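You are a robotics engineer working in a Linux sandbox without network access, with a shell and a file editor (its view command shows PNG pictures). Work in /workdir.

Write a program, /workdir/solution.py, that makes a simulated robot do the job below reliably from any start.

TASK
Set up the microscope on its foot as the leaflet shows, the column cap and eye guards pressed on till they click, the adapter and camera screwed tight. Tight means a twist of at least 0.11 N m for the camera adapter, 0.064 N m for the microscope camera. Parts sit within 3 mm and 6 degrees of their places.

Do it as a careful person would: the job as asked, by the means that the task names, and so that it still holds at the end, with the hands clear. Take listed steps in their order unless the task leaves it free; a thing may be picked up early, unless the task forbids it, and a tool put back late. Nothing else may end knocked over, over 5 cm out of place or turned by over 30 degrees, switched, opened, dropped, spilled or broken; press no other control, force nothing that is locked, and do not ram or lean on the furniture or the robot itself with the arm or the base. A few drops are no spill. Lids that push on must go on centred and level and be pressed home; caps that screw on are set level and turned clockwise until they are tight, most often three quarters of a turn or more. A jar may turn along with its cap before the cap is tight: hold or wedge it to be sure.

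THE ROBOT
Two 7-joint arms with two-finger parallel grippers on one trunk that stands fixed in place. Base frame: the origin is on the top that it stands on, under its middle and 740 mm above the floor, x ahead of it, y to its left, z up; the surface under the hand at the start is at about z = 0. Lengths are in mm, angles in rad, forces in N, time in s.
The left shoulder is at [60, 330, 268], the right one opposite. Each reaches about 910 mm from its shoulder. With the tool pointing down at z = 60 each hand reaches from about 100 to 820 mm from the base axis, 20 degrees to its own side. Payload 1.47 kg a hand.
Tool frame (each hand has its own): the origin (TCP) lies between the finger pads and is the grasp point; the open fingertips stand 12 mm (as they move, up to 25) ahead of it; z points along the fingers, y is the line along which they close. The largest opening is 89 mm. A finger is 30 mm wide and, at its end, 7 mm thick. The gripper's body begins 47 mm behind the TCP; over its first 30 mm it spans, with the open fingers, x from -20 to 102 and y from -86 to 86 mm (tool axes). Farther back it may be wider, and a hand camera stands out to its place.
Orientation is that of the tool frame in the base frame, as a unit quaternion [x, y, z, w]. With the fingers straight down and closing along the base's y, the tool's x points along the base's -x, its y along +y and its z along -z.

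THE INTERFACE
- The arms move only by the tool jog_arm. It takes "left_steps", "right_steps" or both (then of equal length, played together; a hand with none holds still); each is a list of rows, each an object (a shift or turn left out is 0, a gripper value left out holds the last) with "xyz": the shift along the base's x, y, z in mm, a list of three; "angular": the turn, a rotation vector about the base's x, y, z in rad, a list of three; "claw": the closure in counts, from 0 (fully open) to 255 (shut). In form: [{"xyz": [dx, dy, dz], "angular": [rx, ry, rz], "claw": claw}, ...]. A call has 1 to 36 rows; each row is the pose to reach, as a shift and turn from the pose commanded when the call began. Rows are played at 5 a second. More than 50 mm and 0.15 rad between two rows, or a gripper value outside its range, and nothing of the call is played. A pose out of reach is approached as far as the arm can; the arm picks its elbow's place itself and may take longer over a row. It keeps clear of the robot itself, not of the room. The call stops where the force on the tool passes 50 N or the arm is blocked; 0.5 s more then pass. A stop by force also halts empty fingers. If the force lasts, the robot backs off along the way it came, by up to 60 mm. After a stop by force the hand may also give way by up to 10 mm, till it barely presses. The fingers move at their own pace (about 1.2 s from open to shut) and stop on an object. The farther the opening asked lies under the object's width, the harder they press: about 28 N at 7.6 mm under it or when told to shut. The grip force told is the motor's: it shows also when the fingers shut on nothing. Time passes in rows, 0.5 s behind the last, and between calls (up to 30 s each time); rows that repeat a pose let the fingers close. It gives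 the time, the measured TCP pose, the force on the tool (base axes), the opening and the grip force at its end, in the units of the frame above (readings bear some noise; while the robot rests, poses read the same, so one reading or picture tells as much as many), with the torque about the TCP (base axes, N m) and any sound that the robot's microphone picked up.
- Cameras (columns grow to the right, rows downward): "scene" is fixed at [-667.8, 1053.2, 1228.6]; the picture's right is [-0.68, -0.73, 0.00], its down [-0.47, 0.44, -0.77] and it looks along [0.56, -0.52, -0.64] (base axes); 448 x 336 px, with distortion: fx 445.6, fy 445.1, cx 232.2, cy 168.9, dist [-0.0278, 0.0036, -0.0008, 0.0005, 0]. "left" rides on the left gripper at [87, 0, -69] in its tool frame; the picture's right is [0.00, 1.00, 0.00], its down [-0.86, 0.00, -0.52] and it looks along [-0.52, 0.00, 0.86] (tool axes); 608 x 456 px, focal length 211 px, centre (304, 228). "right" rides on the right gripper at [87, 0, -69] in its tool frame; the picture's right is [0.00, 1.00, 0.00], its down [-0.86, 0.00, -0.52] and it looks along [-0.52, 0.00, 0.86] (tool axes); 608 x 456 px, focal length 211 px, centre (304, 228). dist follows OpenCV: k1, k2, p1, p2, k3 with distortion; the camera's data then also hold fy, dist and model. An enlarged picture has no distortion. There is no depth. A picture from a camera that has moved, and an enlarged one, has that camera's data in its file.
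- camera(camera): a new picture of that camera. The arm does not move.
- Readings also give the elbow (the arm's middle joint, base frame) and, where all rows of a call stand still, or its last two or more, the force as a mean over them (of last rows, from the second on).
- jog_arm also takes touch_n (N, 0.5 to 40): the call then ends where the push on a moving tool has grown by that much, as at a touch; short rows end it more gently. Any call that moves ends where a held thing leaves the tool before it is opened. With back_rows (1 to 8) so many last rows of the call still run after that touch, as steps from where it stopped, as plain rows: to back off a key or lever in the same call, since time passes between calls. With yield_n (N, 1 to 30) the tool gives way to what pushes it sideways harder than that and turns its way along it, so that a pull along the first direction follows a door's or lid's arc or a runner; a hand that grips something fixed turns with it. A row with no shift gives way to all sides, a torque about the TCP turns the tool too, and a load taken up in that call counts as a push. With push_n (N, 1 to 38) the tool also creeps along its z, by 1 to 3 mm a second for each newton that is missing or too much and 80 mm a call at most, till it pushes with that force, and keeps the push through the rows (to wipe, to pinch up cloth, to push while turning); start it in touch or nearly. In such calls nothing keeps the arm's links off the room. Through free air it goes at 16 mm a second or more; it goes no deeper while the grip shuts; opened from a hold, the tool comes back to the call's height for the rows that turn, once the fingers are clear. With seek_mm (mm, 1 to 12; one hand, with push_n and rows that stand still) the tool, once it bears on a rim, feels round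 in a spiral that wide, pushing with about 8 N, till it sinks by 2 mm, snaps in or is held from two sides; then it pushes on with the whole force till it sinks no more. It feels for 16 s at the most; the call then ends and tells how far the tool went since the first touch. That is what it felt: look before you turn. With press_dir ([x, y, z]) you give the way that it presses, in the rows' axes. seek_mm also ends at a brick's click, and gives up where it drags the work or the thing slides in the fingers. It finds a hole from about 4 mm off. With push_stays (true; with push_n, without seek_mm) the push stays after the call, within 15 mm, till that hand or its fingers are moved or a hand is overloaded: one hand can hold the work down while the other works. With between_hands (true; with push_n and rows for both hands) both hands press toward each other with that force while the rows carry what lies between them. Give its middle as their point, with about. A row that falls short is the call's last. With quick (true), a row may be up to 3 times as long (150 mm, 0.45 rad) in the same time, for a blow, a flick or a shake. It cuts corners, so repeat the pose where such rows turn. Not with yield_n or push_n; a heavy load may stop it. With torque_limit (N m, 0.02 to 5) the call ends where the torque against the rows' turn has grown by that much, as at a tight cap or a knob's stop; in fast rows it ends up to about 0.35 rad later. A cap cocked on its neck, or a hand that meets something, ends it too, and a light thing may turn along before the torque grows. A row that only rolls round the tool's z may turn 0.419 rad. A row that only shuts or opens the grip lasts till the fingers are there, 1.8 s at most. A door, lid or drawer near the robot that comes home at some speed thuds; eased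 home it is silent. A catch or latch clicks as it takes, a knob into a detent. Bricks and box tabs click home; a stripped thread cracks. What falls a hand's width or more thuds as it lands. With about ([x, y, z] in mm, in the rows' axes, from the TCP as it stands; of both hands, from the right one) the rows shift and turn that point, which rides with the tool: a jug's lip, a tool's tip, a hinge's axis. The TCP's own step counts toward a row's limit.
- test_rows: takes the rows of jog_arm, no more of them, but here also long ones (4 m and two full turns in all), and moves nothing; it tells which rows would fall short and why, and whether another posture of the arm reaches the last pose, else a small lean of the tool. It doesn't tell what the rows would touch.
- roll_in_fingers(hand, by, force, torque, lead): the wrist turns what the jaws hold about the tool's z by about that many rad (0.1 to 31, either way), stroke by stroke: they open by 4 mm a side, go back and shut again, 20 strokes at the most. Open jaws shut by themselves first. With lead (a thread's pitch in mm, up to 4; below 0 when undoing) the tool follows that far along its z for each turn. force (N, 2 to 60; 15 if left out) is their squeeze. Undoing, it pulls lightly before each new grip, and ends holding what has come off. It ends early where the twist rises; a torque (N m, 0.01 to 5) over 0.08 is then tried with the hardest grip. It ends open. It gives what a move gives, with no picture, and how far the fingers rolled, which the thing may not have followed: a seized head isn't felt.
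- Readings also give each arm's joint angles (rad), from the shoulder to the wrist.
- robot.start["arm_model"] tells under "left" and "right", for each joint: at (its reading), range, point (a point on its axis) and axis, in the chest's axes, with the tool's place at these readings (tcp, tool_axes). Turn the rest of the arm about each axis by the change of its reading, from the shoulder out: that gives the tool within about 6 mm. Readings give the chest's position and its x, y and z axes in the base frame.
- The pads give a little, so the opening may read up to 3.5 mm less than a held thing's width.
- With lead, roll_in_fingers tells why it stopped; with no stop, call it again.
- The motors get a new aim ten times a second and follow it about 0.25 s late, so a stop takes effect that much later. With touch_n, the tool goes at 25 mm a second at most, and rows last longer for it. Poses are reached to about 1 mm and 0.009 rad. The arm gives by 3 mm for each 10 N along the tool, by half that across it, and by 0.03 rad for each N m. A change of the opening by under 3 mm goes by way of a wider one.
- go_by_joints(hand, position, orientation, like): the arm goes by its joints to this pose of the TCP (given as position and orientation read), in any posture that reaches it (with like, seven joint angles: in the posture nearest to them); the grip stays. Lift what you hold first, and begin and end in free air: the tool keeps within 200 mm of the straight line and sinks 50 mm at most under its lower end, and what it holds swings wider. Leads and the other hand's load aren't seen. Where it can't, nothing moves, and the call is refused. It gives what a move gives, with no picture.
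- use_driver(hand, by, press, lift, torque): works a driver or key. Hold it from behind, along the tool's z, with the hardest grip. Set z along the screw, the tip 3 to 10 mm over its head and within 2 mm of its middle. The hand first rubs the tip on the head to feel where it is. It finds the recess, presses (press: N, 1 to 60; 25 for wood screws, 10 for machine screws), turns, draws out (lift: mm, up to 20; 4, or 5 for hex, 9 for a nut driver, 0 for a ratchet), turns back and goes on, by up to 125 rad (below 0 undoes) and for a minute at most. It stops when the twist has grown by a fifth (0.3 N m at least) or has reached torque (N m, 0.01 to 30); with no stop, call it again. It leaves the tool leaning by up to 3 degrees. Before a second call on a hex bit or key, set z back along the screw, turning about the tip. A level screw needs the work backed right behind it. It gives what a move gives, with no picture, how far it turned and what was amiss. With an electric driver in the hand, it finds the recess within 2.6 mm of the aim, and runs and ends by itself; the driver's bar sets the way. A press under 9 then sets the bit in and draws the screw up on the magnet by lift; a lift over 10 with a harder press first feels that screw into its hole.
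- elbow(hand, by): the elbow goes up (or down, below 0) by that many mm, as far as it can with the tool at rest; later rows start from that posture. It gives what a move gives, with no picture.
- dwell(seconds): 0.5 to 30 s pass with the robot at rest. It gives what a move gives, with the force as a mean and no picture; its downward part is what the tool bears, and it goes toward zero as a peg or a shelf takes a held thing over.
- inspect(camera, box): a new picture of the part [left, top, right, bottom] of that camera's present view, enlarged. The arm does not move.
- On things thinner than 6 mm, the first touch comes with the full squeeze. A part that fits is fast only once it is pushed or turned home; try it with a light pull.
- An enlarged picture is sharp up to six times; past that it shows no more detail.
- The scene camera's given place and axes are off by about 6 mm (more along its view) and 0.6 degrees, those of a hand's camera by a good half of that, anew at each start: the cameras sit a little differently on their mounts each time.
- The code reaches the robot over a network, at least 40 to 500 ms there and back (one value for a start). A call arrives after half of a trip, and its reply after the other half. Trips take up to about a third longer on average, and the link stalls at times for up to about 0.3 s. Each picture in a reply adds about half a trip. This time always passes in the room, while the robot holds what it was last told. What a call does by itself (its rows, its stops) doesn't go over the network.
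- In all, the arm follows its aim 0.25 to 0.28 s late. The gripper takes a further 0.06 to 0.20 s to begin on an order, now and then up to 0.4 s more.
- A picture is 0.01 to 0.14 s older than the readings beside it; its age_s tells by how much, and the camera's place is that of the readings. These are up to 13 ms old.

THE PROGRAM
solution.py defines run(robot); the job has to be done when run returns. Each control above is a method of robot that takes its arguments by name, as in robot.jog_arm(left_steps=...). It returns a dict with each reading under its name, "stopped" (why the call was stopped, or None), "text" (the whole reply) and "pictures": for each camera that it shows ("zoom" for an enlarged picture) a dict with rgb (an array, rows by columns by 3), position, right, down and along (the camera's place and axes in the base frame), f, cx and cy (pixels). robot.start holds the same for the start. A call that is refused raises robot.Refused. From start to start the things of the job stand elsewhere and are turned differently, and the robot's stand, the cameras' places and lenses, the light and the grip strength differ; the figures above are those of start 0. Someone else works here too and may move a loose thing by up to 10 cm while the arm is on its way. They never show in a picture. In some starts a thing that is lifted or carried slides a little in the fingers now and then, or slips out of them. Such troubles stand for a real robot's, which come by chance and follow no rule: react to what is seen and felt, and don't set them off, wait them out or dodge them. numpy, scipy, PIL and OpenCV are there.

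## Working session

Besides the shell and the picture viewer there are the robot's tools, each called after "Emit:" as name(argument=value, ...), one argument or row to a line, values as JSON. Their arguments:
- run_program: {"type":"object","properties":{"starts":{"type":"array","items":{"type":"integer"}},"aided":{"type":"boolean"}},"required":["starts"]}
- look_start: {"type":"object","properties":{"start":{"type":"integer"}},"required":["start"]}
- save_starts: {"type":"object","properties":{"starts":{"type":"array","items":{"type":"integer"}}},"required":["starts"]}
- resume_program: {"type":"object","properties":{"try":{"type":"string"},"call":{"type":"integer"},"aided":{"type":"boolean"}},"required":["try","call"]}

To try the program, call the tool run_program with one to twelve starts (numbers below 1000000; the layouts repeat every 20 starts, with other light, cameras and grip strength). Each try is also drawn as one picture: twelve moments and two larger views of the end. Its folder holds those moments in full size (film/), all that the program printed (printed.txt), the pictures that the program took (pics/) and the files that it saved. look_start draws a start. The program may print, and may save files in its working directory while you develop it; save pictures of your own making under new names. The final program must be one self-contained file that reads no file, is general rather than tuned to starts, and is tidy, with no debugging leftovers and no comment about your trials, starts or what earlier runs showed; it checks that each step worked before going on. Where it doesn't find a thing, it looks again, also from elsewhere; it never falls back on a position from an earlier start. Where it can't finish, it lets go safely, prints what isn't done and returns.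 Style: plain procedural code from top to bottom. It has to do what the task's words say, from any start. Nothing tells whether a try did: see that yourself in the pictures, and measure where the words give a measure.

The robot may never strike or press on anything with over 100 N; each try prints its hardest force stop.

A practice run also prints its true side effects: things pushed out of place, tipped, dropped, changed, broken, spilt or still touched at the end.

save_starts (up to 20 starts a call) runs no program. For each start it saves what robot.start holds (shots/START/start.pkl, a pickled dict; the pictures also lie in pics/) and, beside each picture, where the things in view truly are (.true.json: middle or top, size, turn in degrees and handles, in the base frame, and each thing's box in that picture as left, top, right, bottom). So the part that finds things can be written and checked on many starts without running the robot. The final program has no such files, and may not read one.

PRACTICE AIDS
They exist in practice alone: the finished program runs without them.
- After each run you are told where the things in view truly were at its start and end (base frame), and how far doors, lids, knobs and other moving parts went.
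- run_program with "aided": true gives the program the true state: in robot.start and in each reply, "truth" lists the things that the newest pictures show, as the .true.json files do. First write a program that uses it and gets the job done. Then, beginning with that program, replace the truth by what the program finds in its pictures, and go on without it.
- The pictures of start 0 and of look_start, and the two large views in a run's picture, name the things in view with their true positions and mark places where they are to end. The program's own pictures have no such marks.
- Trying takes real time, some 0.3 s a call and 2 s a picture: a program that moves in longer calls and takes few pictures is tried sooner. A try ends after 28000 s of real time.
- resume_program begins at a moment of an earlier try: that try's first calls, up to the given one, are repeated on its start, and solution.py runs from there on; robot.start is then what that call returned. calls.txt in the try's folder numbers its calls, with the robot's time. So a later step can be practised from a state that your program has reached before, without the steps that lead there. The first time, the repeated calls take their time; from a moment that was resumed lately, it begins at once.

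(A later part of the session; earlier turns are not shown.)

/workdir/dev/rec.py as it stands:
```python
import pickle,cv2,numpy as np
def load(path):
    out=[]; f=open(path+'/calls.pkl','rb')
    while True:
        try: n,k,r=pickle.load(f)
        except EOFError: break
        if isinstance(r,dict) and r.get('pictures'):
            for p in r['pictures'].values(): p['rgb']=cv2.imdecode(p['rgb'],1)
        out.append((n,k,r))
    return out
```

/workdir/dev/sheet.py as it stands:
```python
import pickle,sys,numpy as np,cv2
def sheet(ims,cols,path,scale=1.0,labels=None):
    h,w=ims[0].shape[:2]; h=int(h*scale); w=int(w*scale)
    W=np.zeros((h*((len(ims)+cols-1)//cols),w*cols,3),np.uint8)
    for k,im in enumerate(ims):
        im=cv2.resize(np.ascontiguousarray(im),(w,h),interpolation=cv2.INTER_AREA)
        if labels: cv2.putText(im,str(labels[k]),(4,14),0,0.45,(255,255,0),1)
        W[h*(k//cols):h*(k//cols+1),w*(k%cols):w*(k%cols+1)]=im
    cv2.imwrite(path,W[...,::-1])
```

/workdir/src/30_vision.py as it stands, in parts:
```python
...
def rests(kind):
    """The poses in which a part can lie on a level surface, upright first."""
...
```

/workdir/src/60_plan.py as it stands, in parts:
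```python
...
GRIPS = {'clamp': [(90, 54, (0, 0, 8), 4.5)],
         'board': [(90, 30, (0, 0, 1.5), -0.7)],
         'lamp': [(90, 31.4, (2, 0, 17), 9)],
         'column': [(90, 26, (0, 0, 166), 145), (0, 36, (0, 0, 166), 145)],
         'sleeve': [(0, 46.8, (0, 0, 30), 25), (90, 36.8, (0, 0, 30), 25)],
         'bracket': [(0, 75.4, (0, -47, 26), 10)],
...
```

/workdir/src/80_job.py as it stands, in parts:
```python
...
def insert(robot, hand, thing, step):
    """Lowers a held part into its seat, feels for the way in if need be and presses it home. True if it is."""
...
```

```bash
cd /workdir && for s in 41 42 43 45 47 51; do echo == $s; sed -n '/STEP 7 /,/STEP 8 /p' runs/019_start$s/log.txt | grep -v travel | cut -c1-230 | head -32; done
```

```text
== 41
257 t693 STEP 7 bracket 20:43:52 cpu 230 rss 215
257 t693 PLAN bracket 0.41 left [0.0, -47.0, 26.8][90.0, 0.0, 180.0] None
260 t703 seen bracket [378.4, 323.4, -0.0][-175.4, 0.0, -0.0] 0.73 (0.18 0.12)
264 t712 gripped [0.21, 0.85, 0.01] 76.2 27.8 [0.5, 0.9, -0.4]
266 t715 elbow left [0.6, -0.2, -0.78, 2.78, -0.28, 0.53, -1.41] [65.7, 371.9, 563.8]
270 t722   held bracket [-0.2, 0.2, 0.3][0.1, -0.1, 0.1] 0.88
270 t722   measured foot [-0.5, -0.8, -0.2][-0.0, -0.5, 0.6] 0.68
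270 t722   measured column [1.4, 1.3, 0.8][-1.3, -0.0, -0.4] 0.84
272 t726 aligned [-0.29, 0.18, 101.17] [-0.29, -0.04, -4.4] [-0.04, 0.05, -0.01] 76.2 
273 t729 touch [-0.48, 0.58, 81.8] [0.61, 0.7, -4.8] [-0.08, -0.05, -0.01] 76.2 stopped in row 11 (left hand): the force on the tool changed by as much as was asked; the commanded pose now lies on the row's line, as far along as t
274 t731 push [0.33, 0.63, 63.83] [-1.17, -0.98, 0.7] [0.01, 0.03, 0.13] 76.2 
275 t733 push [0.34, 0.59, 63.52] [-0.51, -2.1, 3.0] [0.04, -0.05, 0.12] 76.2 
276 t741 seek [0.69, -0.16, -4.17] [-0.88, -1.54, -2.3] [-0.02, -0.01, -0.0] 76.2 the left tool went since the first touch: [0.0, -0.8, -66.5] | stopped in row 7 (left hand): it sank and bears again, or is held from two sides; the
280 t748   held bracket [-0.4, -0.1, 0.0][-0.1, 1.5, -0.1] 0.91
280 t748   measured foot [-0.3, 0.1, -0.1][-0.2, 0.1, -0.0] 0.65
280 t748   measured column [0.1, -0.4, -0.0][-0.9, -0.3, -0.5] 0.91
282 t752 aligned [0.51, 0.15, 101.77] [0.21, -0.64, -3.81] [-0.1, -0.01, 0.0] 76.2 
283 t755 touch [0.34, 0.32, 83.16] [-0.66, -0.27, -4.1] [-0.05, -0.01, -0.02] 76.2 stopped in row 10 (left hand): the force on the tool changed by as much as was asked; the commanded pose now lies on the row's line, as far along a
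284 t757 push [0.33, 0.03, 79.15] [0.21, -1.91, 1.98] [0.22, -0.04, 0.18] 76.2 
285 t759 push [0.27, -0.27, 76.46] [1.08, -3.5, 2.56] [0.17, -0.05, 0.18] 76.2 
286 t761 push [0.2, -0.45, 73.96] [1.1, -3.59, 2.16] [0.19, -0.05, 0.17] 76.2 
287 t764 push [0.14, -0.74, 71.35] [0.32, -3.21, 2.17] [0.16, -0.02, 0.21] 76.2 
288 t766 push [0.05, -0.78, 69.35] [1.54, -4.43, 2.45] [0.25, -0.07, 0.19] 76.2 
289 t768 push [0.29, -0.57, 69.15] [1.0, -3.62, 3.06] [0.27, -0.12, 0.24] 76.2 
290 t777 seek [0.52, -0.17, 68.06] [-1.25, 0.81, -0.59] [0.14, -0.04, 0.07] 76.2 the left tool went since the first touch: [-3.1, -1.1, -7.7] | stopped in row 7 (left hand): it sank and bears again, or is held from two sides; the 
291 t777   held bracket [-3.7, -0.0, -0.0][-0.2, 13.4, -0.4] 0.81
294 t781   held bracket [0.2, 0.0, 0.4][0.1, 0.7, -0.2] 0.94
294 t781   measured foot [0.4, 0.5, -0.6][0.4, -0.3, 0.6] 0.76
294 t781   measured column [0.7, 0.7, 0.9][0.7, 0.5, -0.8] 0.78
295 t785 aligned [0.34, -0.09, 101.52] [0.44, -0.08, -5.1] [-0.04, -0.02, 0.03] 76.2 
296 t790 touch [-0.07, -0.16, 30.17] [-0.41, 0.18, -3.0] [0.08, 0.0, 0.06] 76.2 stopped in row 20 (left hand): the force on the tool changed by as much as was asked; the commanded pose now lies on the row's line, as far along as t
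297 t792 push [-0.04, 0.17, 30.23] [-1.11, -2.35, 5.47] [0.16, 0.03, 0.12] 76.2 
== 42
232 t553 STEP 7 bracket 20:37:50 cpu 92 rss 216
232 t553 PLAN bracket 1.14 right [-0.0, -47.0, 26.8][90.0, 0.0, 180.0] None
239 t577 seen bracket [546.0, -21.4, -0.0][102.2, -0.0, -0.0] 0.73 (0.25 0.05)
242 t585 gripped [0.52, -0.03, -0.6] 75.9 23.5 [1.0, 0.7, 0.2]
247 t594   held bracket [-0.7, -0.3, 0.5][-0.1, -0.1, -0.1] 0.85
247 t594   measured foot [-1.1, -0.1, -0.1][-0.4, -0.0, 0.0] 0.81
247 t594   measured column [0.3, 0.5, -0.0][0.3, 0.1, 0.2] 0.72
250 t599 aligned [0.16, -0.51, 101.28] [0.54, 0.07, -4.2] [-0.03, 0.01, -0.01] 75.9 
251 t602 touch [0.65, -1.2, 83.47] [-0.47, 0.17, -4.8] [-0.03, 0.03, 0.02] 75.9 stopped in row 10 (right hand): the force on the tool changed by as much as was asked; the commanded pose now lies on the row's line, as far along as 
252 t604 push [0.82, -1.18, 75.86] [-0.42, -1.03, 1.19] [0.21, 0.07, -0.03] 75.9 
253 t606 push [0.76, -1.69, 70.56] [-0.84, -1.73, 0.49] [0.17, 0.02, -0.19] 75.9 
254 t608 push [0.47, -1.41, 69.1] [-1.49, -2.18, 4.09] [0.36, 0.1, -0.18] 75.9 
255 t610 push [0.47, -1.41, 69.1] [-1.21, -1.95, 3.09] [0.33, 0.03, -0.17] 75.9 
256 t616 seek [0.06, -2.94, 69.62] [-1.51, 1.93, -2.59] [0.09, 0.11, -0.02] 75.9 the right tool went since the first touch: [0.5, -1.6, 0.0] | stopped in row 7 (right hand): it sank and bears again, or is held from two sides; the 
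257 t616   held bracket [-3.9, -0.2, 0.5][0.2, 14.4, 0.3] 0.79
260 t620   held bracket [-0.1, 0.0, 0.0][-0.0, -0.0, 0.1] 0.73
260 t620   measured foot [0.4, -0.3, 0.0][0.6, -0.3, 0.3] 0.77
260 t620   measured column [0.7, 0.9, 0.1][0.2, 0.2, 0.3] 0.77
264 t627 aligned [-0.23, 0.53, 101.41] [-0.23, 0.26, -4.0] [-0.07, -0.01, 0.0] 75.9 
265 t629 touch [0.35, 0.77, 83.82] [-0.44, -0.09, -4.6] [-0.01, 0.04, -0.02] 75.9 stopped in row 10 (right hand): the force on the tool changed by as much as was asked; the commanded pose now lies on the row's line, as far along a
266 t631 push [0.65, 1.07, 83.95] [-0.89, -6.09, 4.93] [0.12, 0.1, -0.0] 75.9 
267 t637 seek [0.36, -0.64, 31.4] [-0.57, 0.17, -3.2] [0.02, 0.04, 0.02] 75.9 the right tool went since the first touch: [-0.8, -1.0, -51.7] | stopped in row 7 (right hand): it sank and bears again, or is held from two sides; the 
268 t637   held bracket [0.1, -0.1, 0.6][0.1, 0.9, 0.1] 0.89
271 t643   held bracket [-0.1, 0.0, -0.6][-0.0, -0.8, 0.0] 0.86
271 t643   measured foot [-0.3, 0.0, 0.0][0.2, -0.1, 0.0] 0.85
271 t643   measured column [0.4, 0.0, 0.1][-1.8, 0.2, -0.0] 0.8
275 t649 aligned [0.15, 0.13, 101.48] [-0.04, 0.2, -4.2] [-0.05, -0.04, 0.02] 75.9 
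276 t653 touch [0.04, 0.13, 55.65] [0.0, -2.2, -3.79] [-0.15, -0.03, -0.08] 75.9 stopped in row 15 (right hand): the force on the tool changed by as much as was asked; the commanded pose now lies on the row's line, as far along as
277 t655 push [0.38, 0.48, 54.34] [-0.4, -5.39, 2.33] [-0.12, -0.01, -0.13] 75.9 
278 t657 push [0.35, 0.38, 53.74] [-0.86, -5.88, 1.83] [-0.13, -0.03, -0.14] 75.9 
279 t661 seek [-0.05, -0.47, 31.37] [-0.15, 0.55, -2.0] [-0.04, 0.02, -0.06] 75.9 the right tool went since the first touch: [-0.3, -1.1, -22.7] | stopped in row 7 (right hand): it sank and bears again, or is held from two sides; 
280 t661   held bracket [0.2, 0.0, 0.7][0.0, 0.1, -0.0] 0.9
== 43
158 t430 STEP 7 bracket 20:35:00 cpu 75 rss 209
158 t430 PLAN bracket 0.53 left [0.0, -47.0, 26.8][-90.0, 0.0, 180.0] None
160 t438 seen bracket [463.0, 350.6, 0.0][74.6, 0.0, -0.0] 0.8 (0.51 0.13)
162 t446 gripped [-0.55, 0.16, 0.78] 76.0 27.4 [1.8, -0.1, 0.1]
167 t458   held bracket [-0.0, -0.3, -1.5][-0.0, 1.2, -0.1] 0.73
167 t458   measured foot [0.0, 1.3, -0.7][0.0, 0.2, -0.9] 0.77
167 t458   measured column [-0.1, -0.1, -0.0][-0.0, -0.0, 0.0] 0.77
171 t466 aligned [0.57, 0.42, 101.68] [-1.0, 0.21, -3.79] [-0.05, -0.01, -0.02] 76.0 
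172 t468 touch [-0.09, 0.26, 90.24] [-0.12, -0.13, -4.0] [-0.05, 0.02, 0.01] 76.0 stopped in row 9 (left hand): the force on the tool changed by as much as was asked; the commanded pose now lies on the row's line, as far along as 
173 t471 push [0.01, 0.61, 90.31] [1.22, 0.3, 2.7] [0.16, 0.1, 0.05] 76.0 
174 t484 seek [-0.67, -3.55, 2.98] [1.97, -0.32, -4.21] [0.02, 0.0, -0.07] 76.0 the left tool went since the first touch: [-3.5, 0.9, -83.8]
175 t484   held bracket [0.3, -0.1, 0.4][0.1, -2.0, 0.1] 0.67
179 t493   held bracket [0.3, -0.0, -0.4][-0.0, -0.9, -0.0] 0.71
179 t493   measured foot [-0.2, -0.3, -0.9][-0.1, -0.3, 0.4] 0.74
179 t493   measured column [0.7, -3.1, -0.3][-1.9, -0.8, 1.1] 0.57
180 t496 aligned [-0.04, 0.17, 101.13] [0.43, 0.66, -3.62] [-0.06, -0.02, -0.02] 76.0 
181 t499 touch [0.85, 0.18, 85.98] [-0.41, -0.54, -4.89] [-0.03, -0.01, -0.03] 76.0 stopped in row 10 (left hand): the force on the tool changed by as much as was asked; the commanded pose now lies on the row's line, as far along 
182 t502 push [0.56, 1.38, 80.35] [1.66, 2.59, 0.94] [0.24, -0.08, 0.17] 76.0 
183 t504 push [0.78, 1.16, 78.95] [1.69, 3.59, 1.83] [0.3, -0.02, 0.18] 76.0 
184 t507 push [0.78, 1.36, 78.65] [0.59, 1.92, 2.97] [0.29, -0.01, 0.21] 76.0 
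185 t522 seek [2.3, 1.42, 73.08] [-0.33, -2.0, -0.28] [-0.21, -0.05, -0.02] 76.0 the left tool went since the first touch: [2.0, -2.7, -2.8] | stopped in row 7 (left hand): it sank and bears again, or is held from two sides; the c
186 t522   held bracket [0.9, -0.0, 0.3][-0.1, -4.4, 0.1] 0.73
189 t526   held bracket [-0.7, -0.0, 1.0][0.1, 2.2, 0.1] 0.72
189 t526   measured foot [0.3, -0.3, -0.2][-0.0, 0.2, 0.0] 0.79
189 t526   measured column [-0.0, -0.0, 0.0][0.0, 0.0, -0.0] 0.0
194 t543   held bracket [-0.0, 0.2, -1.2][-0.1, 1.7, 0.0] 0.74
195 t545 set down bracket [595.8, 223.7, 37.8][-149.9, -0.2, -1.8] stopped in row 2 (left hand): the force on the tool changed by as much as was asked; the commanded pose now lies on the row's line, as far along as the tool got
197 t549 PLAN bracket 0.16 left [0.0, -47.0, 26.8][90.0, 0.0, 180.0] None
200 t557 seen bracket [593.7, 227.8, 0.0][-149.8, 0.0, -0.0] 0.24 (5.52 0.22)
202 t557 recognise bracket [740.7, 287.2, 37.7][-110.8, 90.0, -108.2] 0.18 9
203 t557 recognise bracket [739.2, 344.1, 51.0][3.6, -63.7, -179.6] 0.09 8
204 t557 recognise bracket [583.8, 248.9, 20.2][-159.2, -0.1, -90.0] 0.4 6
== 45
170 t412 STEP 7 bracket 20:34:50 cpu 81 rss 225
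170 t412 PLAN bracket 0.32 right [-0.0, -47.0, 26.8][90.0, 0.0, 180.0] None
174 t425 seen bracket [499.8, -87.9, -0.0][82.8, 0.0, -0.0] 0.75 (0.21 0.03)
177 t432 gripped [0.32, 0.36, 0.19] 75.8 20.4 [1.3, 0.8, 0.2]
182 t442   held bracket [0.2, -0.4, -0.1][-0.1, -0.1, -0.2] 0.84
182 t442   measured foot [-2.1, -0.0, -0.2][-1.3, -0.1, -0.5] 0.74
182 t442   measured column [0.3, -1.4, 0.8][-1.8, -0.5, -0.1] 0.8
184 t446 aligned [-0.07, -0.29, 101.46] [0.06, 0.17, -4.6] [-0.07, 0.02, 0.02] 75.8 
185 t449 touch [0.4, -0.27, 85.69] [0.15, -0.94, -3.81] [-0.09, -0.04, 0.01] 75.8 stopped in row 9 (right hand): the force on the tool changed by as much as was asked; the commanded pose now lies on the row's line, as far along as
186 t451 push [0.1, -0.19, 81.97] [1.33, -5.15, 2.72] [0.13, -0.01, 0.18] 75.8 
187 t453 push [0.42, -0.43, 79.96] [0.6, -4.8, 2.53] [0.1, -0.02, 0.26] 75.8 
188 t455 push [0.42, -0.46, 79.06] [1.04, -5.27, 2.82] [0.12, -0.08, 0.31] 75.8 
189 t460 seek [0.24, -1.14, 67.38] [1.33, 0.83, -1.5] [-0.1, -0.01, 0.21] 75.8 the right tool went since the first touch: [-4.3, -1.2, -18.4] | stopped in row 7 (right hand): it sank and bears again, or is held from two sides; the
190 t460   held bracket [-4.4, -0.2, 4.8][-0.3, 20.4, -0.7] 0.9
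193 t464   held bracket [-0.0, 0.3, -0.2][-0.2, -0.2, -0.2] 0.89
193 t464   measured foot [1.8, 0.8, -0.1][1.2, 0.4, -1.1] 0.85
193 t464   measured column [-0.2, -2.2, -0.8][0.5, -0.2, 1.4] 0.69
197 t470 aligned [0.08, 0.16, 101.35] [-0.16, -1.07, -4.61] [-0.05, 0.03, 0.0] 75.8 
198 t472 touch [0.29, 0.51, 87.6] [0.41, -0.54, -3.91] [-0.04, -0.01, 0.02] 75.8 stopped in row 9 (right hand): the force on the tool changed by as much as was asked; the commanded pose now lies on the row's line, as far along as 
199 t474 push [0.06, 0.95, 87.13] [0.6, -3.81, 3.96] [0.11, 0.04, 0.11] 75.8 
200 t490 seek [0.17, 0.33, 34.83] [0.38, 0.24, -2.0] [0.07, 0.02, -0.02] 75.8 the right tool went since the first touch: [-1.2, -0.6, -52.7] | stopped in row 7 (right hand): it sank and bears again, or is held from two sides; the 
201 t490   held bracket [-0.1, 0.0, 0.2][-0.0, 0.2, -0.0] 0.85
204 t495   held bracket [0.0, -0.0, -0.1][0.1, -0.1, -0.1] 0.82
204 t495   measured foot [-0.0, -0.6, -0.0][0.1, -0.0, -0.0] 0.82
204 t495   measured column [-0.1, 0.7, -0.0][-0.1, 0.0, -0.2] 0.7
208 t500 aligned [0.6, 0.36, 102.31] [0.28, 0.08, -5.1] [-0.02, 0.03, 0.01] 75.8 
209 t502 touch [-0.68, 0.83, 87.91] [-0.14, -1.28, -2.62] [0.02, -0.01, -0.0] 75.8 stopped in row 9 (right hand): the force on the tool changed by as much as was asked; the commanded pose now lies on the row's line, as far along a
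210 t504 push [-0.78, 1.05, 87.87] [0.66, -3.0, 2.06] [0.09, 0.0, 0.03] 75.8 
211 t514 seek [0.15, -1.22, 78.45] [0.75, 0.77, -2.19] [-0.06, 0.04, 0.06] 75.8 the right tool went since the first touch: [-4.3, -1.6, -12.5] | stopped in row 7 (right hand): it sank and bears again, or is held from two sides; th
212 t514   held bracket [-0.0, 0.0, -0.1][0.1, -0.0, -0.0] 0.85
217 t523   held bracket [2.7, -0.0, 5.2][0.2, -4.6, 0.5] 0.87
218 t527 set down bracket [438.4, -26.2, 0.3][0.1, -0.1, -0.5] stopped in row 11 (right hand): the force on the tool changed by as much as was asked; the commanded pose now lies on the row's line, as far along as the tool got
== 47
162 t373 STEP 7 bracket 20:34:34 cpu 72 rss 211
162 t373 PLAN bracket 0.14 left [0.0, -47.0, 26.8][-90.0, 0.0, 180.0] None
164 t378 seen bracket [611.7, 108.4, 0.0][26.5, -0.0, -0.0] 0.73 (0.13 0.54)
166 t385 gripped [-0.9, 0.15, 0.16] 76.0 20.9 [0.3, 0.3, -0.2]
171 t394   held bracket [-0.8, 0.2, -0.1][0.1, 4.0, 0.1] 0.75
171 t394   measured foot [-0.8, 1.8, -0.5][-0.2, -0.6, -1.0] 0.8
171 t394   measured column [1.6, -1.6, -0.3][0.3, 0.0, 0.4] 0.89
175 t400 aligned [0.15, 0.29, 101.49] [0.47, -0.06, -4.2] [-0.04, 0.02, -0.03] 76.0 
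176 t403 touch [0.73, -1.25, 84.28] [0.96, -0.67, -4.31] [-0.07, 0.01, -0.05] 76.0 stopped in row 10 (left hand): the force on the tool changed by as much as was asked; the commanded pose now lies on the row's line, as far along a
177 t405 push [2.09, -2.11, 80.34] [-1.74, -5.01, 2.66] [0.09, 0.11, 0.07] 76.0 
178 t407 push [2.36, -2.08, 77.24] [-0.63, -3.51, 1.37] [0.09, 0.09, 0.06] 76.0 
179 t409 push [1.62, -2.06, 69.76] [-0.14, -1.26, -4.31] [-0.04, -0.01, -0.04] 76.0 
180 t411 push [1.77, -1.68, 64.03] [-1.23, -3.71, 2.77] [0.25, 0.13, -0.1] 76.0 
181 t413 push [1.7, -1.68, 63.93] [-1.83, -3.91, 3.07] [0.35, 0.17, -0.1] 76.0 
182 t418 seek [-1.41, -4.17, 64.19] [1.89, 0.5, -2.51] [0.1, 0.02, -0.11] 76.0 the left tool went since the first touch: [-2.9, 3.5, -0.4] | stopped in row 7 (left hand): it sank and bears again, or is held from two sides; the com
183 t418   held bracket [5.3, 0.1, 1.2][-0.3, -20.2, 0.1] 0.69
186 t422   held bracket [0.4, 0.0, -0.3][-0.1, -0.7, -0.0] 0.7
186 t422   measured foot [0.1, -0.1, 0.7][0.0, 0.4, -0.5] 0.72
186 t422   measured column [-0.0, -2.6, -0.0][-2.0, -0.3, 0.3] 0.66
190 t428 aligned [-0.5, -0.36, 101.57] [0.9, -0.72, -4.12] [-0.04, -0.0, 0.04] 76.0 
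191 t430 touch [-0.0, -0.35, 84.86] [-0.09, -1.33, -5.32] [-0.13, -0.02, 0.03] 76.0 stopped in row 9 (left hand): the force on the tool changed by as much as was asked; the commanded pose now lies on the row's line, as far along a
192 t432 push [0.31, -0.22, 83.52] [-3.99, -4.71, 1.35] [0.14, 0.09, 0.32] 76.0 
193 t434 push [0.69, -0.15, 83.47] [-3.58, -4.24, 4.16] [0.24, 0.01, 0.37] 76.0 
194 t443 seek [-0.98, -0.98, 28.96] [-0.53, 0.91, -1.18] [0.06, -0.04, 0.12] 76.0 the left tool went since the first touch: [-0.2, 1.3, -52.8] | stopped in row 7 (left hand): it sank and bears again, or is held from two sides; the
195 t443   held bracket [0.0, 0.1, 0.1][-0.2, 0.0, -0.0] 0.64
198 t448   held bracket [-0.3, -0.0, 0.3][0.3, 0.4, 0.2] 0.7
198 t448   measured foot [0.7, -0.5, -1.1][0.0, 0.4, 0.7] 0.8
198 t448   measured column [0.0, -0.0, -0.0][-0.0, 0.0, -0.0] 0.0
201 t455   held bracket [0.8, -0.1, -0.5][0.0, -1.2, -0.0] 0.79
202 t459 set down bracket [487.7, 267.4, 0.5][-30.1, -0.1, 0.0] stopped in row 12 (left hand): the force on the tool changed by as much as was asked; the commanded pose now lies on the row's line, as far along as the tool got
204 t462 PLAN bracket 0.23 left [-0.0, -47.0, 26.8][90.0, 0.0, 180.0] None
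207 t472 seen bracket [488.4, 267.8, -0.0][-30.2, -0.0, -0.0] 0.7 (1.84 0.25)
== 51
174 t380 STEP 7 bracket 20:34:49 cpu 77 rss 221
174 t380 PLAN bracket 1.67 right [0.0, -47.0, 26.8][-90.0, 0.0, 180.0] None
177 t388 seen bracket [657.3, -161.1, 0.0][-169.3, 0.0, -0.0] 0.77 (0.2 0.45)
180 t396 gripped [-0.1, 0.53, -1.32] 76.0 28.1 [-1.0, -0.3, 1.4]
185 t405   held bracket [-1.3, -0.1, 2.4][0.1, 4.9, 0.2] 0.73
185 t405   measured foot [-0.5, 1.5, -1.2][-0.0, 0.2, -0.9] 0.76
185 t405   measured column [0.6, -2.0, 0.2][-1.0, -0.2, 0.7] 0.89
189 t410 aligned [0.36, 0.2, 101.34] [0.4, -0.21, -4.3] [-0.06, -0.01, 0.03] 76.0 
190 t412 touch [0.0, 1.09, 88.74] [0.62, -1.33, -3.71] [-0.05, -0.02, 0.01] 76.0 stopped in row 9 (right hand): the force on the tool changed by as much as was asked; the commanded pose now lies on the row's line, as far along as 
191 t414 push [0.63, -0.7, 87.13] [-0.31, -4.41, 3.88] [0.17, 0.13, 0.02] 76.0 
192 t416 push [0.54, -0.66, 86.94] [-0.25, -5.01, 3.37] [0.1, 0.15, 0.06] 76.0 
193 t424 seek [0.08, -2.24, 0.08] [1.57, -0.6, -2.1] [0.09, 0.16, 0.03] 76.0 the right tool went since the first touch: [0.6, -1.8, -83.8]
193 t424 RELEASE [185.2, -265.3, 113.6][93.5, -1.4, -3.1] 76.0 the right tool went since the first touch: [0.6, -1.8, -83.8]
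196 t427   measured foot [-0.1, -1.0, -0.4][-0.1, 0.0, 1.0] 0.79
196 t427   measured column [-0.2, 2.2, 1.5][0.4, -0.2, -0.8] 0.8
196 t427   seated bracket [-0.1, -1.3, -2.0][-0.5, -0.1, -0.7] 0.78
196 t427 STEP 8 cap 20:35:52 cpu 82 rss 221
```

```bash
cd /workdir && cat > /tmp/t.py <<'E'
import sys; sys.path.insert(0,'/workdir/dev')
from rec import load
import numpy as np
C=load('/workdir/runs/019_start41')
for i in (590,):
    for t in C[i][2].get('truth',[]): print(t)
print(C[517][2]['text']); print({k:v for k,v in C[517][1].items() if 'steps' not in k})
print([k for k in C[517][2]])
E
python /tmp/t.py | cut -c1-400; for s in 45 47 51; do echo == $s; sed -n '/STEP 15/,$p' runs/019_start$s/log.txt | grep -E "turned|seated" | awk '{print $3,$4}' | tr '\n' ' '; sed -n '/STEP 16/,$p' runs/019_start$s/log.txt | grep -E "seated"; done
```

```text
{'name': 'microscope foot', 'centre': [367.0, 47.0, 39.0], 'size': [164.0, 220.0, 78.0], 'yaw': -97.0, 'tilt': 0, 'foot_top_z': [0.0, 78.0]}
{'name': 'board clamp', 'centre': [353.0, 49.0, 26.0], 'size': [80.0, 54.0, 15.0], 'yaw': 83.0, 'tilt': 0, 'foot_top_z': [18.0, 33.0]}
{'name': 'practice board', 'centre': [353.0, 49.0, 32.0], 'size': [52.0, 30.0, 3.0], 'yaw': -97.0, 'tilt': 0, 'foot_top_z': [30.0, 33.0]}
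{'name': 'spot lamp', 'centre': [346.0, -8.0, 52.0], 'size': [40.0, 32.0, 69.0], 'yaw': 83.0, 'tilt': 0, 'foot_top_z': [18.0, 87.0]}
{'name': 'spot lamp', 'centre': [360.0, 105.0, 52.0], 'size': [40.0, 32.0, 69.0], 'yaw': -98.0, 'tilt': 0, 'foot_top_z': [18.0, 87.0]}
{'name': 'microscope column', 'centre': [446.0, 37.0, 115.0], 'size': [36.0, 26.0, 194.0], 'yaw': 83.0, 'tilt': 1, 'foot_top_z': [18.0, 212.0]}
{'name': 'spacer sleeve', 'centre': [447.0, 37.0, 96.0], 'size': [47.0, 37.0, 36.0], 'yaw': 83.0, 'tilt': 0, 'foot_top_z': [78.0, 114.0]}
{'name': 'focus bracket', 'centre': [392.0, 44.0, 145.0], 'size': [76.0, 148.0, 64.0], 'yaw': -97.0, 'tilt': 1, 'foot_top_z': [112.0, 179.0]}
{'name': 'zoom body', 'centre': [352.0, 49.0, 151.0], 'size': [74.0, 56.0, 96.0], 'yaw': -99.0, 'tilt': 1, 'foot_top_z': [102.0, 200.0]}
{'name': 'prism head', 'centre': [345.0, 50.0, 219.0], 'size': [100.0, 98.0, 70.0], 'yaw': -98.0, 'tilt': 1, 'foot_top_z': [184.0, 255.0]}
{'name': 'microscope eyepiece', 'centre': [310.0, 86.0, 248.0], 'size': [30.0, 30.0, 49.0], 'yaw': 137.0, 'tilt': 36, 'foot_top_z': [216.0, 280.0]}
{'name': 'microscope eyepiece', 'centre': [302.0, 24.0, 248.0], 'size': [30.0, 30.0, 49.0], 'yaw': -8.0, 'tilt': 36, 'foot_top_z': [219.0, 276.0]}
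{'name': 'column cap', 'centre': [445.0, 37.0, 211.0], 'size': [30.0, 30.0, 14.0], 'yaw': -64.0, 'tilt': 1, 'foot_top_z': [204.0, 218.0]}
{'name': 'eye guard', 'centre': [295.0, 88.0, 269.0], 'size': [35.0, 35.0, 14.0], 'yaw': 79.0, 'tilt': 36, 'foot_top_z': [253.0, 286.0]}
{'name': 'eye guard', 'centre': [286.0, 27.0, 269.0], 'size': [35.0, 35.0, 14.0], 'yaw': -165.0, 'tilt': 36, 'foot_top_z': [251.0, 288.0]}
{'name': 'camera adapter', 'centre': [372.0, 46.0, 251.0], 'size': [32.0, 32.0, 35.0], 'yaw': -20.0, 'tilt': 1, 'foot_top_z': [233.0, 268.0]}
time: 1349.5
left_position: [241.1, 621.0, 339.0]
left_orientation: [0.708, 0.707, 0.001, 0.002]
left_ft_force: [0.5, -0.3, 0.3]
left_wrist_torque: [0.02, -0.03, 0.02]
left_finger_gap: 88.7
left_grasp_force: 0.1
left_joint angles: [-0.234, -0.578, -0.574, 2.15, -0.298, 1.496, 0.862]
left_elbow: [-65.5, 328.8, 536.2]
right_position: [373.5, 48.7, 269.9]
right_orientation: [0.06, 0.998, -0.006, 0.0]
right_ft_force: [0.9, -0.8, 0.6]
right_wrist_torque: [0.05, -0.01, 0.0]
right_finger_gap: 31.5
right_grasp_force: 28.3
right_joint angles: [0.585, 0.059, 0.307, 1.852, -0.026, 1.243, -2.122]
right_elbow: [105.2, -280.0, 556.3]
right joints allow a turn about the tool's z of: [5.061, -0.873]
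chest position: [0.1, 0.0, 268.1]
chest axes: [[1.0, 0.0, 0.0], [0.0, 1.0, 0.0], [0.0, 0.0, 1.0]]
stopped in row 2 (right hand): the torque grew by the amount asked; the commanded pose is now the measured one
{'push_n': 5, 'torque_limit': 0.15}
['stopped', 'text', 'time', 'left_position', 'left_orientation', 'left_ft_force', 'left_wrist_torque', 'left_finger_gap', 'left_grasp_force', 'left_joint angles', 'left_elbow', 'right_position', 'right_orientation', 'right_ft_force', 'right_wrist_torque', 'right_finger_gap', 'right_grasp_force', 'right_joint angles', 'right_elbow', "right joints allow a turn about the tool's z of", 'chest position
== 45
turned 151.14 turned 179.04 turned 178.68 turned 178.9 turned 178.79 turned 178.89 turned 25.54 turned 2.64 seated adapter turned 142.15 turned 178.83 turned 178.98 turned 178.72 turned 178.72 turned 178.47 turned 33.36 turned 3.17 seated camera 514 t1183   seated camera [-0.0, -0.1, 2.0][4.4, 0.1, -0.3] 0.94
== 47
turned 31.78 turned 169.56 turned 178.63 turned 178.82 turned 178.62 turned 179.04 turned 160.37 turned 2.92 seated adapter turned 179.03 turned 179.03 turned 178.71 turned 178.54 turned 179.11 turned 174.56 turned 0.89 seated camera 499 t1221   seated camera [0.8, -0.0, 0.5][7.4, 0.4, -0.3] 0.94
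== 51
turned 178.62 turned 178.85 turned 178.6 turned 178.48 turned 179.18 turned 178.72 turned 15.05 turned 2.98 seated adapter turned 178.95 turned 178.49 turned 178.72 turned 178.95 turned 178.83 turned 178.73 turned 3.46 turned 2.53 seated camera 462 t1013   seated camera [0.1, 0.3, 0.8][-1.2, 0.3, 0.2] 0.94
```

```bash
cd /workdir && cut -c1-250 runs/019_start49/log.txt | tail -32; echo; grep -n -E "False|untangled" runs/019_start4[0-8]/log.txt runs/019_start5*/log.txt | cut -c1-280 | head -30; cat dev/t_reach.py | head -30
```

```text
69 t231 PLAN clamp 7.79 left [-3.7, 0.0, 28.4][-0.0, -30.0, 180.0] (clamp [210.0, -90.0, 0.0][-150.0, 0.0, 0.0])
72 t247 travel left [182.9, 326.9, 103.4][103.6, -30.0, -180.0] True None [0.82, -1.37, 4.63] [0.34, -0.95, 0.4, 3.1, -0.05, 1.32, 2.35]
76 t250 seen clamp [182.2, 330.7, -0.0][103.5, 0.0, 0.0] 0.68 (0.28 0.08)
77 t251 MISSED clamp None [0.73, -1.68, 80.03] 68.0
79 t253 PLAN clamp 9.7 left [3.7, -0.0, 28.4][-0.0, 30.0, 180.0] (clamp [210.0, -90.0, 0.0][15.0, 0.0, 0.0])
80 t257 travel left [183.1, 327.1, 103.4][-76.5, 30.0, 180.0] False None [1.73, -1.38, 40.53] [0.33, -1.04, 0.36, 3.03, -0.07, 1.47, 2.29]
82 t262 untangled left [239.5, 620.0, 399.9][90.2, -0.2, 180.0] [-0.98, -0.43, -0.02, 1.96, -0.01, 1.61, 0.57]
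84 t271 travel left [183.1, 327.1, 103.4][-76.5, 30.0, 180.0] False None [-0.07, -1.18, 56.43] [0.43, -1.03, 0.26, 2.99, -0.15, 1.54, -0.78]
84 t271 PLAN clamp 10.26 left [-3.7, 0.0, 28.4][-0.0, -30.0, 180.0] (clamp [210.0, -90.0, 0.0][-150.0, 0.0, 0.0])
87 t286 travel left [183.1, 327.1, 103.4][103.5, -30.0, -180.0] False None [-0.77, 0.72, 130.93] [0.27, -1.11, 0.32, 2.8, -0.14, 1.74, 2.17]
89 t290 untangled left [239.7, 620.4, 400.0][90.2, 0.2, -180.0] [-0.99, -0.43, -0.02, 1.96, -0.01, 1.61, 0.57]
91 t298 travel left [183.1, 327.1, 103.4][103.5, -30.0, -180.0] False None [-0.67, 1.52, 67.03] [0.4, -1.06, 0.27, 2.97, -0.15, 1.58, 2.32]
91 t298 PLAN clamp 12.2 left [3.7, -0.0, 28.4][-0.0, 30.0, 180.0] (clamp [210.0, -90.0, 0.0][15.0, 0.0, 0.0])
94 t314 travel left [183.1, 327.1, 103.4][-76.5, 30.0, 180.0] False None [1.33, 0.22, 49.93] [0.4, -1.02, 0.28, 3.0, -0.14, 1.51, -0.8]
96 t319 untangled left [240.0, 619.9, 400.1][90.2, -0.0, -179.8] [-0.99, -0.43, -0.02, 1.96, -0.01, 1.61, 0.57]
98 t328 travel left [183.1, 327.1, 103.4][-76.5, 30.0, 180.0] False None [0.73, 0.72, 54.53] [0.35, -1.05, 0.32, 3.0, -0.11, 1.52, -0.84]
98 t328 PLAN clamp 12.76 left [-3.7, 0.0, 28.4][-0.0, -30.0, 180.0] (clamp [210.0, -90.0, 0.0][-150.0, 0.0, 0.0])
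101 t343 travel left [183.1, 327.1, 103.4][103.5, -30.0, -180.0] True None [1.03, -0.88, 3.53] [0.36, -0.92, 0.38, 3.1, -0.07, 1.31, 2.37]
105 t346 seen clamp [182.2, 330.5, -0.0][103.5, 0.0, 0.0] 0.69 (0.19 0.0)
106 t348 MISSED clamp None [1.31, -0.99, 79.03] 68.1
108 t350 PLAN clamp 14.7 left [3.7, -0.0, 28.4][-0.0, 30.0, 180.0] (clamp [210.0, -90.0, 0.0][15.0, 0.0, 0.0])
109 t355 travel left [183.1, 326.9, 103.4][-76.5, 30.0, 180.0] False None [1.51, -0.59, 148.83] [0.36, -1.06, 0.24, 2.74, -0.19, 1.78, 2.24]
111 t359 untangled left [239.8, 620.0, 400.3][90.0, 0.0, 179.8] [-0.98, -0.43, -0.02, 1.96, -0.01, 1.61, 0.56]
113 t368 travel left [183.1, 326.9, 103.4][-76.5, 30.0, 180.0] False None [-2.09, 0.91, 144.33] [0.15, -1.14, 0.38, 2.77, -0.11, 1.76, -1.07]
113 t368 PLAN clamp 15.26 left [-3.7, 0.0, 28.4][-0.0, -30.0, 180.0] (clamp [210.0, -90.0, 0.0][-150.0, 0.0, 0.0])
116 t383 travel left [183.1, 326.9, 103.4][103.5, -30.0, -180.0] False None [-0.99, -0.99, 130.13] [0.28, -1.1, 0.32, 2.8, -0.14, 1.74, 2.19]
118 t387 untangled left [239.9, 620.0, 400.8][90.0, 0.2, 180.0] [-0.98, -0.43, -0.02, 1.96, -0.01, 1.61, 0.56]
120 t395 travel left [183.1, 326.9, 103.4][103.5, -30.0, -180.0] False None [-0.49, -2.39, 16.23] [0.35, -0.99, 0.39, 3.08, -0.05, 1.38, 2.34]
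121 t396 travel left [240.0, 620.0, 340.0][90.0, 0.0, -180.0] False None [-57.1, -292.9, -157.6] [0.14, -1.17, 0.49, 2.94, 0.01, 1.59, 2.09]
123 t401 untangled left [239.9, 620.1, 400.2][89.8, 0.1, -179.9] [-0.98, -0.43, -0.03, 1.96, -0.01, 1.61, 0.56]
124 t403 travel left [240.0, 620.0, 340.0][90.0, 0.0, -180.0] True None [0.3, 0.0, -1.0] [-0.97, -0.46, -0.03, 2.16, -0.02, 1.44, 0.58]
124 t403 END real 672 cpu 90 rss 213

runs/019_start40/log.txt:28:73 t198 travel left [355.7, 150.1, 69.2][-89.9, 0.1, -179.9] False stopped in row 10 (left hand): the held thing left the tool; the commanded pose is now the measured one [0.99, 96.18, 34.46] [0.52, -0.35, -0.26, 2.78, -0.14, 0.71, -1.19]
runs/019_start41/log.txt:60:114 t300 travel left [159.5, 449.2, 215.0][180.0, 0.0, 180.0] False None [-4.54, 0.65, 0.5] [-1.16, -1.3, 0.09, 2.9, 0.16, 1.56, 1.55]
runs/019_start41/log.txt:61:116 t304 untangled left [240.3, 620.5, 400.1][89.9, 0.2, -179.8] [-0.98, -0.42, -0.02, 1.96, -0.01, 1.61, 0.56]
runs/019_start42/log.txt:6:43 t114 travel left [156.1, -129.1, 215.0][-0.0, 0.0, 180.0] False None [31.81, -1.32, 1.0] [0.62, 0.05, 0.69, 2.03, -0.04, 1.07, -1.29]
runs/019_start42/log.txt:7:45 t118 untangled left [238.9, 620.2, 399.8][90.1, 0.2, -180.0] [-0.98, -0.43, -0.02, 1.96, -0.01, 1.61, 0.56]
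runs/019_start42/log.txt:10:51 t132 travel left [196.1, -129.1, 215.0][180.0, 0.0, 180.0] False None [-39.49, -1.22, 0.5] [-0.4, -0.08, 1.74, 2.06, 0.09, 1.06, 1.2]
runs/019_start42/log.txt:11:53 t136 untangled left [239.7, 619.8, 400.1][90.2, 0.1, -179.8] [-1.0, -0.43, -0.01, 1.96, -0.01, 1.61, 0.56]
runs/019_start42/log.txt:59:119 t311 travel left [119.4, -160.5, 76.5][-164.5, -0.4, -179.9] False None [3.45, 1.17, 36.25] [1.22, 0.23, 0.23, 2.12, -0.06, 0.8, -1.39]
runs/019_start42/log.txt:61:122 t314 untangled left [122.8, -159.7, 124.1][-164.6, -0.4, -179.9] [1.22, 0.21, 0.23, 2.1, -0.06, 0.83, -1.39]
runs/019_start42/log.txt:62:123 t315 travel left [119.4, -160.5, 76.5][-164.5, -0.4, -179.9] False None [3.35, 0.77, 47.65] [1.22, 0.21, 0.23, 2.1, -0.06, 0.83, -1.39]
runs/019_start42/log.txt:70:139 t352 travel left [120.3, -160.2, 76.8][15.5, 0.8, 179.9] False None [6.47, 3.19, 65.95] [1.24, 0.17, 0.19, 2.09, -0.03, 0.88, 1.73]
runs/019_start42/log.txt:71:141 t357 untangled left [239.4, 619.9, 399.7][90.1, -0.2, 180.0] [-0.99, -0.43, -0.02, 1.96, -0.01, 1.61, 0.56]
runs/019_start42/log.txt:72:143 t366 travel left [120.3, -160.2, 76.8][15.5, 0.8, 179.9] False None [0.67, 0.09, 225.95] [0.16, 0.18, 1.38, 1.77, -0.17, 1.33, 1.84]
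runs/019_start43/log.txt:245:407 t1336 travel left [117.3, -130.0, 215.0][-150.0, 0.0, -180.0] False None [19.98, 8.1, 34.3] [0.36, -0.1, 1.0, 2.04, 0.1, 1.15, -1.26]
runs/019_start43/log.txt:246:409 t1342 untangled left [241.1, 619.6, 399.8][90.0, 0.1, -179.8] [-0.99, -0.43, -0.01, 1.96, -0.01, 1.61, 0.57]
runs/019_start43/log.txt:247:412 t1354 travel left [117.3, -130.0, 215.0][-150.0, 0.0, -180.0] False None [-0.52, 0.6, 48.5] [0.33, -0.09, 1.08, 1.99, 0.09, 1.2, -1.24]
runs/019_start44/log.txt:14:61 t195 travel left [352.6, -137.9, 58.0][-93.1, -0.0, -179.9] False stopped in row 1 (left hand): the held thing left the tool; the commanded pose is now the measured one [-4.08, 0.28, 34.34] [0.55, 0.49, 0.52, 1.87, -0.31, 0.87, -0.4]
runs/019_start48/log.txt:27:87 t254 travel left [122.7, -176.7, 101.3][30.3, -0.0, -180.0] False None [11.38, 1.2, 238.72] [0.59, 0.18, 0.93, 1.58, -0.15, 1.46, 2.07]
runs/019_start48/log.txt:28:89 t259 untangled left [241.1, 619.7, 399.8][89.9, 0.0, 180.0] [-0.98, -0.43, -0.02, 1.96, -0.01, 1.61, 0.57]
runs/019_start48/log.txt:29:91 t268 travel left [122.7, -176.7, 101.3][30.3, -0.0, -180.0] False None [-3.12, 1.6, 265.12] [0.4, 0.3, 1.27, 1.49, -0.29, 1.56, 2.19]
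runs/019_start51/log.txt:12:50 t151 travel left [138.0, -109.0, 101.3][12.5, -0.0, -180.0] False None [60.81, -73.81, 113.43] [0.86, 0.24, 0.5, 1.82, -0.13, 1.12, 0.04]
runs/019_start51/log.txt:13:52 t156 untangled left [241.0, 619.9, 400.3][90.2, -0.1, 179.8] [-0.99, -0.43, -0.02, 1.96, -0.01, 1.61, 0.57]
runs/019_start51/log.txt:210:302 t622 travel right [359.4, -220.3, 300.4][5.3, 36.2, -179.3] False stopped in row 3 (right hand): the held thing left the tool; the commanded pose is now the measured one [29.03, -468.66, -196.9] [-0.54, 0.22, -0.3, 2.17, 0.1, 0.74, 0.56]

def run(robot):
    import re
    readings.update(robot.start)
    for hand in HANDS:
        aims[hand] = measured(hand)
    def P(hand,bearing,r,z,yaw=None):
        x,y,_=carry(frame(*shoulder(hand),yaw=bearing),[r,0,0]); return hanging(x,y,z,bearing+180 if yaw is None else yaw)
    for hand in HANDS:
        play(robot,hand,line(aims[hand],shifted(aims[hand],[0,0,380-aims[hand][2,3]])))
    for hand in HANDS[::-1]:
      other=HANDS[1-HANDS.index(hand)]; s=SIDE[other]
      for pb in (58,100,135):
        play(robot,other,arc(other,aims[other],P(other,s*pb,310,470)))
        play(robot,hand,arc(hand,aims[hand],hanging(400,0,380,-s*150)),50)
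        out=[]
        for b in (-85,-65,-45,-25,0,20):
            goal=P(other,s*b,260,150,s*b+180)
            if abs(posture(hand,goal)[0][6])>2.7: goal=goal@frame(yaw=180); out.append('f')
            path=arc(hand,aims[hand],goal); path=path[len(path)//3::len(path)//3][:2]+[goal]
            rs=list(range(250,60,-10)); poses=path+[shifted(goal,P(other,s*b,r,150)[:3,3]-goal[:3,3]) for r in rs]
            t=robot.test_rows(**{hand+'_steps':rows_for(hand,poses)})['text']
            m=re.search(r'row (\d+): ([^;]*)',t); k=int(m.group(1))-1-len(path) if m else None
            out.append('%d:%s %s'%(b,(rs[k] if k>=0 else 'path') if m else 'ok',m.group(2)[-22:] if m else ''))
        note(hand,pb,np.array(readings[other+'_elbow']),out)
      play(robot,hand,arc(hand,aims[hand],parking(hand)))
    for h in HANDS: robot.camera(camera=h)
    robot.camera(camera='scene')
```

```bash
cd /workdir && cat > /tmp/t.py <<'E'
import sys,glob; sys.path.insert(0,'/workdir/dev')
from rec import load
import numpy as np
f=lambda t:' | '.join(l for l in t.split('\n') if not l.startswith(('time','left_','right_','chest')))[:700]
C=load('/workdir/runs/019_start49')
for i in (77,80,81,82):
    print(i,C[i][0],f(C[i][2]['text']) if isinstance(C[i][2],dict) else C[i][2])
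C=load('/workdir/runs/019_start42')
for i in (119,120,121,122):
    print(i,C[i][0],f(C[i][2]['text']) if isinstance(C[i][2],dict) else C[i][2])
seen=0
for d in sorted(glob.glob('/workdir/runs/00*/calls.pkl')+glob.glob('/workdir/runs/01[0-3]*/calls.pkl')):
    try: C=load(d[:-10])
    except Exception as e: continue
    T=[r for n,k,r in C if n=='test_rows' and isinstance(r,dict)]
    if T:
        print(d,len(T)); import collections
        ex={}
        for r in T: ex.setdefault(tuple(r.keys()),r)
        for k,r in ex.items(): print(k, r['text'][:900])
        break
E
python /tmp/t.py
```

```text
77 jog_arm left hand out of reach, approached as far as the arm can: row 1 (row 1: the arm would meet the robot's body; short by 5.0 mm and 0.0 rad) | left joints allow a turn about the tool's z of: [0.0, -0.175]
80 jog_arm left hand out of reach, approached as far as the arm can: row 2 (row 2: the arm would meet the robot's body; short by 33.0 mm and 0.0 rad) | left joints allow a turn about the tool's z of: [0.0, -0.175]
81 jog_arm left joints allow a turn about the tool's z of: [6.283, -1.92]
82 go_by_joints 
119 jog_arm left hand out of reach, approached as far as the arm can: row 14 (row 14: the arm would meet the other arm; short by 4.0 mm and 0.0 rad) | left joints allow a turn about the tool's z of: [1.745, -1.92]
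120 jog_arm left hand out of reach, approached as far as the arm can: row 1 (row 1: the arm would meet the other arm; short by 23.0 mm and 0.0 rad) | left joints allow a turn about the tool's z of: [0.0, -0.698]
121 go_by_joints ('refused', 'it found no way there; nothing moved')
122 elbow left hand out of reach, approached as far as the arm can: row 1
/workdir/runs/012_start4/calls.pkl 12
('stopped', 'text', 'left hand would fall short', 'pictures') left hand would fall short: row 18, 19, 20, 21, 22, 23, 24 (row 18: joint 2, 4 at its end (1 is at the shoulder); short by 10.0 mm and 0.017 rad; no clear posture reaches the last pose from here; it does with the tool turned by [-0.367, 0.367, 0.0] rad about the base axes)
```

```bash
cd /workdir && cp -r src dev/src_v2 && cat > /tmp/t.py <<'E'
import sys; sys.path.insert(0,'/workdir/dev')
from data import *
for k in GRIPS:
    print(k,[ (np.round(r[2,:3],2).tolist()) for r in rests(k)])
E
python /tmp/t.py; sed -n 1,40p runs/019_start44/log.txt | cut -c1-200 | grep -E "LOST|recog|travel" | head -14; grep -E "LOST|recog|PLAN" runs/019_start50/log.txt | cut -c1-200 | head
```

```text
clamp [[0.0, 0.0, 1.0], [-0.0, 0.0, -1.0], [0.0, -1.0, 0.0], [-1.0, 0.0, 0.0]]
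board [[0.0, 0.0, 1.0], [-0.02, 0.0, -1.0], [0.0, -1.0, 0.0], [-0.0, 1.0, 0.0], [1.0, -0.0, 0.0], [-1.0, 0.0, 0.0]]
lamp [[0.0, 0.0, 1.0], [0.97, -0.0, -0.23], [-0.01, 0.98, -0.19], [0.01, -0.98, -0.19], [-0.97, 0.0, 0.24], [-0.5, -0.87, -0.0], [0.52, 0.77, -0.37], [0.52, -0.77, -0.38]]
column [[0.0, 0.0, 1.0], [-0.0, 1.0, -0.0], [1.0, -0.0, -0.0], [-0.83, -0.56, 0.0], [-0.0, 0.0, -1.0]]
sleeve [[0.0, 0.0, 1.0], [-0.0, 0.0, -1.0], [0.0, -1.0, 0.0], [1.0, -0.0, 0.0]]
bracket [[0.0, 0.0, 1.0], [-0.0, 0.41, -0.91], [1.0, 0.0, 0.0], [-1.0, 0.0, 0.0], [-0.89, 0.0, -0.45], [0.9, -0.0, -0.44], [0.0, -1.0, 0.0], [0.38, -0.92, 0.0]]
cap [[0.0, 0.0, 1.0], [-0.0, 0.0, -1.0], [0.98, 0.2, 0.0]]
zoom [[0.0, 0.0, 1.0], [-0.0, 1.0, 0.0], [-0.79, -0.62, 0.0], [-0.79, 0.61, -0.0], [1.0, 0.0, 0.0], [0.94, -0.0, -0.33], [0.85, -0.39, 0.36], [-0.92, -0.08, 0.39], [-0.0, 0.0, -1.0], [-0.43, 0.43, -0.8]]
head [[0.0, 0.0, 1.0], [-0.0, -0.24, -0.97], [-0.0, 0.89, 0.46], [-0.72, 0.0, 0.69], [0.72, -0.0, 0.69], [0.92, -0.33, -0.23], [-0.87, -0.32, -0.37], [-0.92, -0.39, 0.0], [0.91, -0.33, 0.26], [0.0, 0.57, -0.82], [0.0, -1.0, 0.0]]
eyepiece [[0.0, 0.0, 1.0], [0.2, 0.98, 0.0], [-0.0, 0.0, -1.0]]
guard [[0.0, 0.0, 1.0], [-0.0, 0.0, -1.0], [0.2, 0.98, 0.0]]
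adapter [[0.0, 0.0, 1.0], [-0.0, 0.0, -1.0], [-0.2, -0.98, 0.0], [-0.15, -0.76, -0.63]]
camera [[0.0, 0.0, 1.0], [-0.0, 0.0, -1.0], [-1.0, 0.0, -0.0], [0.85, -0.0, 0.53], [-0.24, 0.57, 0.79], [-0.57, 0.24, 0.79], [0.71, -0.71, 0.0]]
25 t70 travel right [367.3, -119.5, 215.0][-90.0, 0.0, 180.0] True None [-0.54, 0.06, -2.0] [0.38, -0.32, 0.2, 2.4, 0.07, 1.05, 2.1]
29 t80 travel right [367.3, -159.5, 215.0][90.0, 0.0, 180.0] True None [-1.14, 0.06, 0.6] [0.8, -0.4, -0.27, 2.46, -0.12, 1.08, -0.96]
33 t90 travel right [367.3, -119.5, 215.0][-90.0, 0.0, 180.0] True None [-0.54, -0.14, -0.1] [0.39, -0.32, 0.2, 2.4, 0.07, 1.06, 2.11]
40 t111 travel left [387.3, -139.5, 215.0][180.0, 0.0, 180.0] True None [0.06, 1.56, 1.3] [0.5, 0.39, 0.55, 1.62, -0.22, 1.18, -2.04]
44 t121 travel left [347.3, -139.5, 215.0][-0.0, 0.0, 180.0] True None [-0.84, -0.34, 0.7] [0.86, 0.28, 0.19, 1.72, -0.06, 1.14, 1.06]
48 t131 travel left [387.3, -139.5, 215.0][180.0, 0.0, 180.0] True None [0.06, 0.46, 0.0] [0.52, 0.4, 0.53, 1.62, -0.21, 1.18, -2.04]
53 t174 travel left [355.6, 216.1, 101.3][94.2, 0.0, 180.0] True None [0.4, -0.44, 1.41] [-0.03, -0.32, 0.42, 2.74, 0.2, 0.71, 1.86]
61 t195 travel left [352.6, -137.9, 58.0][-93.1, -0.0, -179.9] False stopped in row 1 (left hand): the held thing left the tool; the commanded pose is now the measured one [-4.08, 0.28, 34.34] [0.55, 
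61 t195 LOST [348.5, -136.5, 66.4][-93.5, 0.4, -0.4] 0.1 stopped in row 1 (left hand): the held thing left the tool; the commanded pose is now the measured one
67 t212 travel left [368.5, -136.5, 215.0][180.0, 0.0, 180.0] True None [-0.75, 0.48, -0.5] [0.32, 0.41, 0.79, 1.68, -0.31, 1.18, -1.95]
72 t225 travel left [328.5, -136.5, 215.0][-0.0, 0.0, 180.0] True None [0.75, -0.22, 1.1] [0.85, 0.24, 0.22, 1.78, -0.06, 1.13, 1.09]
76 t237 travel left [372.5, -110.0, 215.0][180.0, 0.0, 180.0] True None [0.6, -0.9, -0.3] [0.52, 0.28, 0.48, 1.76, -0.14, 1.14, -2.09]
82 t256 travel right [362.5, -362.7, 215.0][-120.0, 0.0, -180.0] True None [-0.3, 0.88, 0.3] [-0.04, -0.57, -0.06, 2.6, -0.04, 1.12, 2.02]
87 t273 travel right [117.3, -100.0, 215.0][-150.0, 0.0, -180.0] True None [0.08, 0.4, -0.7] [1.8, -0.92, -0.39, 2.74, -0.32, 1.3, -2.02]
49 t128 PLAN clamp 0.62 left [-0.0, 0.0, 26.3][-0.0, 0.0, 180.0] None
57 t180 PLAN clamp 0.62 left [-0.0, 0.0, 26.3][-0.0, 0.0, 180.0] None
62 t189 recognise clamp [430.1, 469.1, 15.0][-86.5, 0.0, 180.0] 0.84 11
62 t189 PLAN clamp 16 None None None
```

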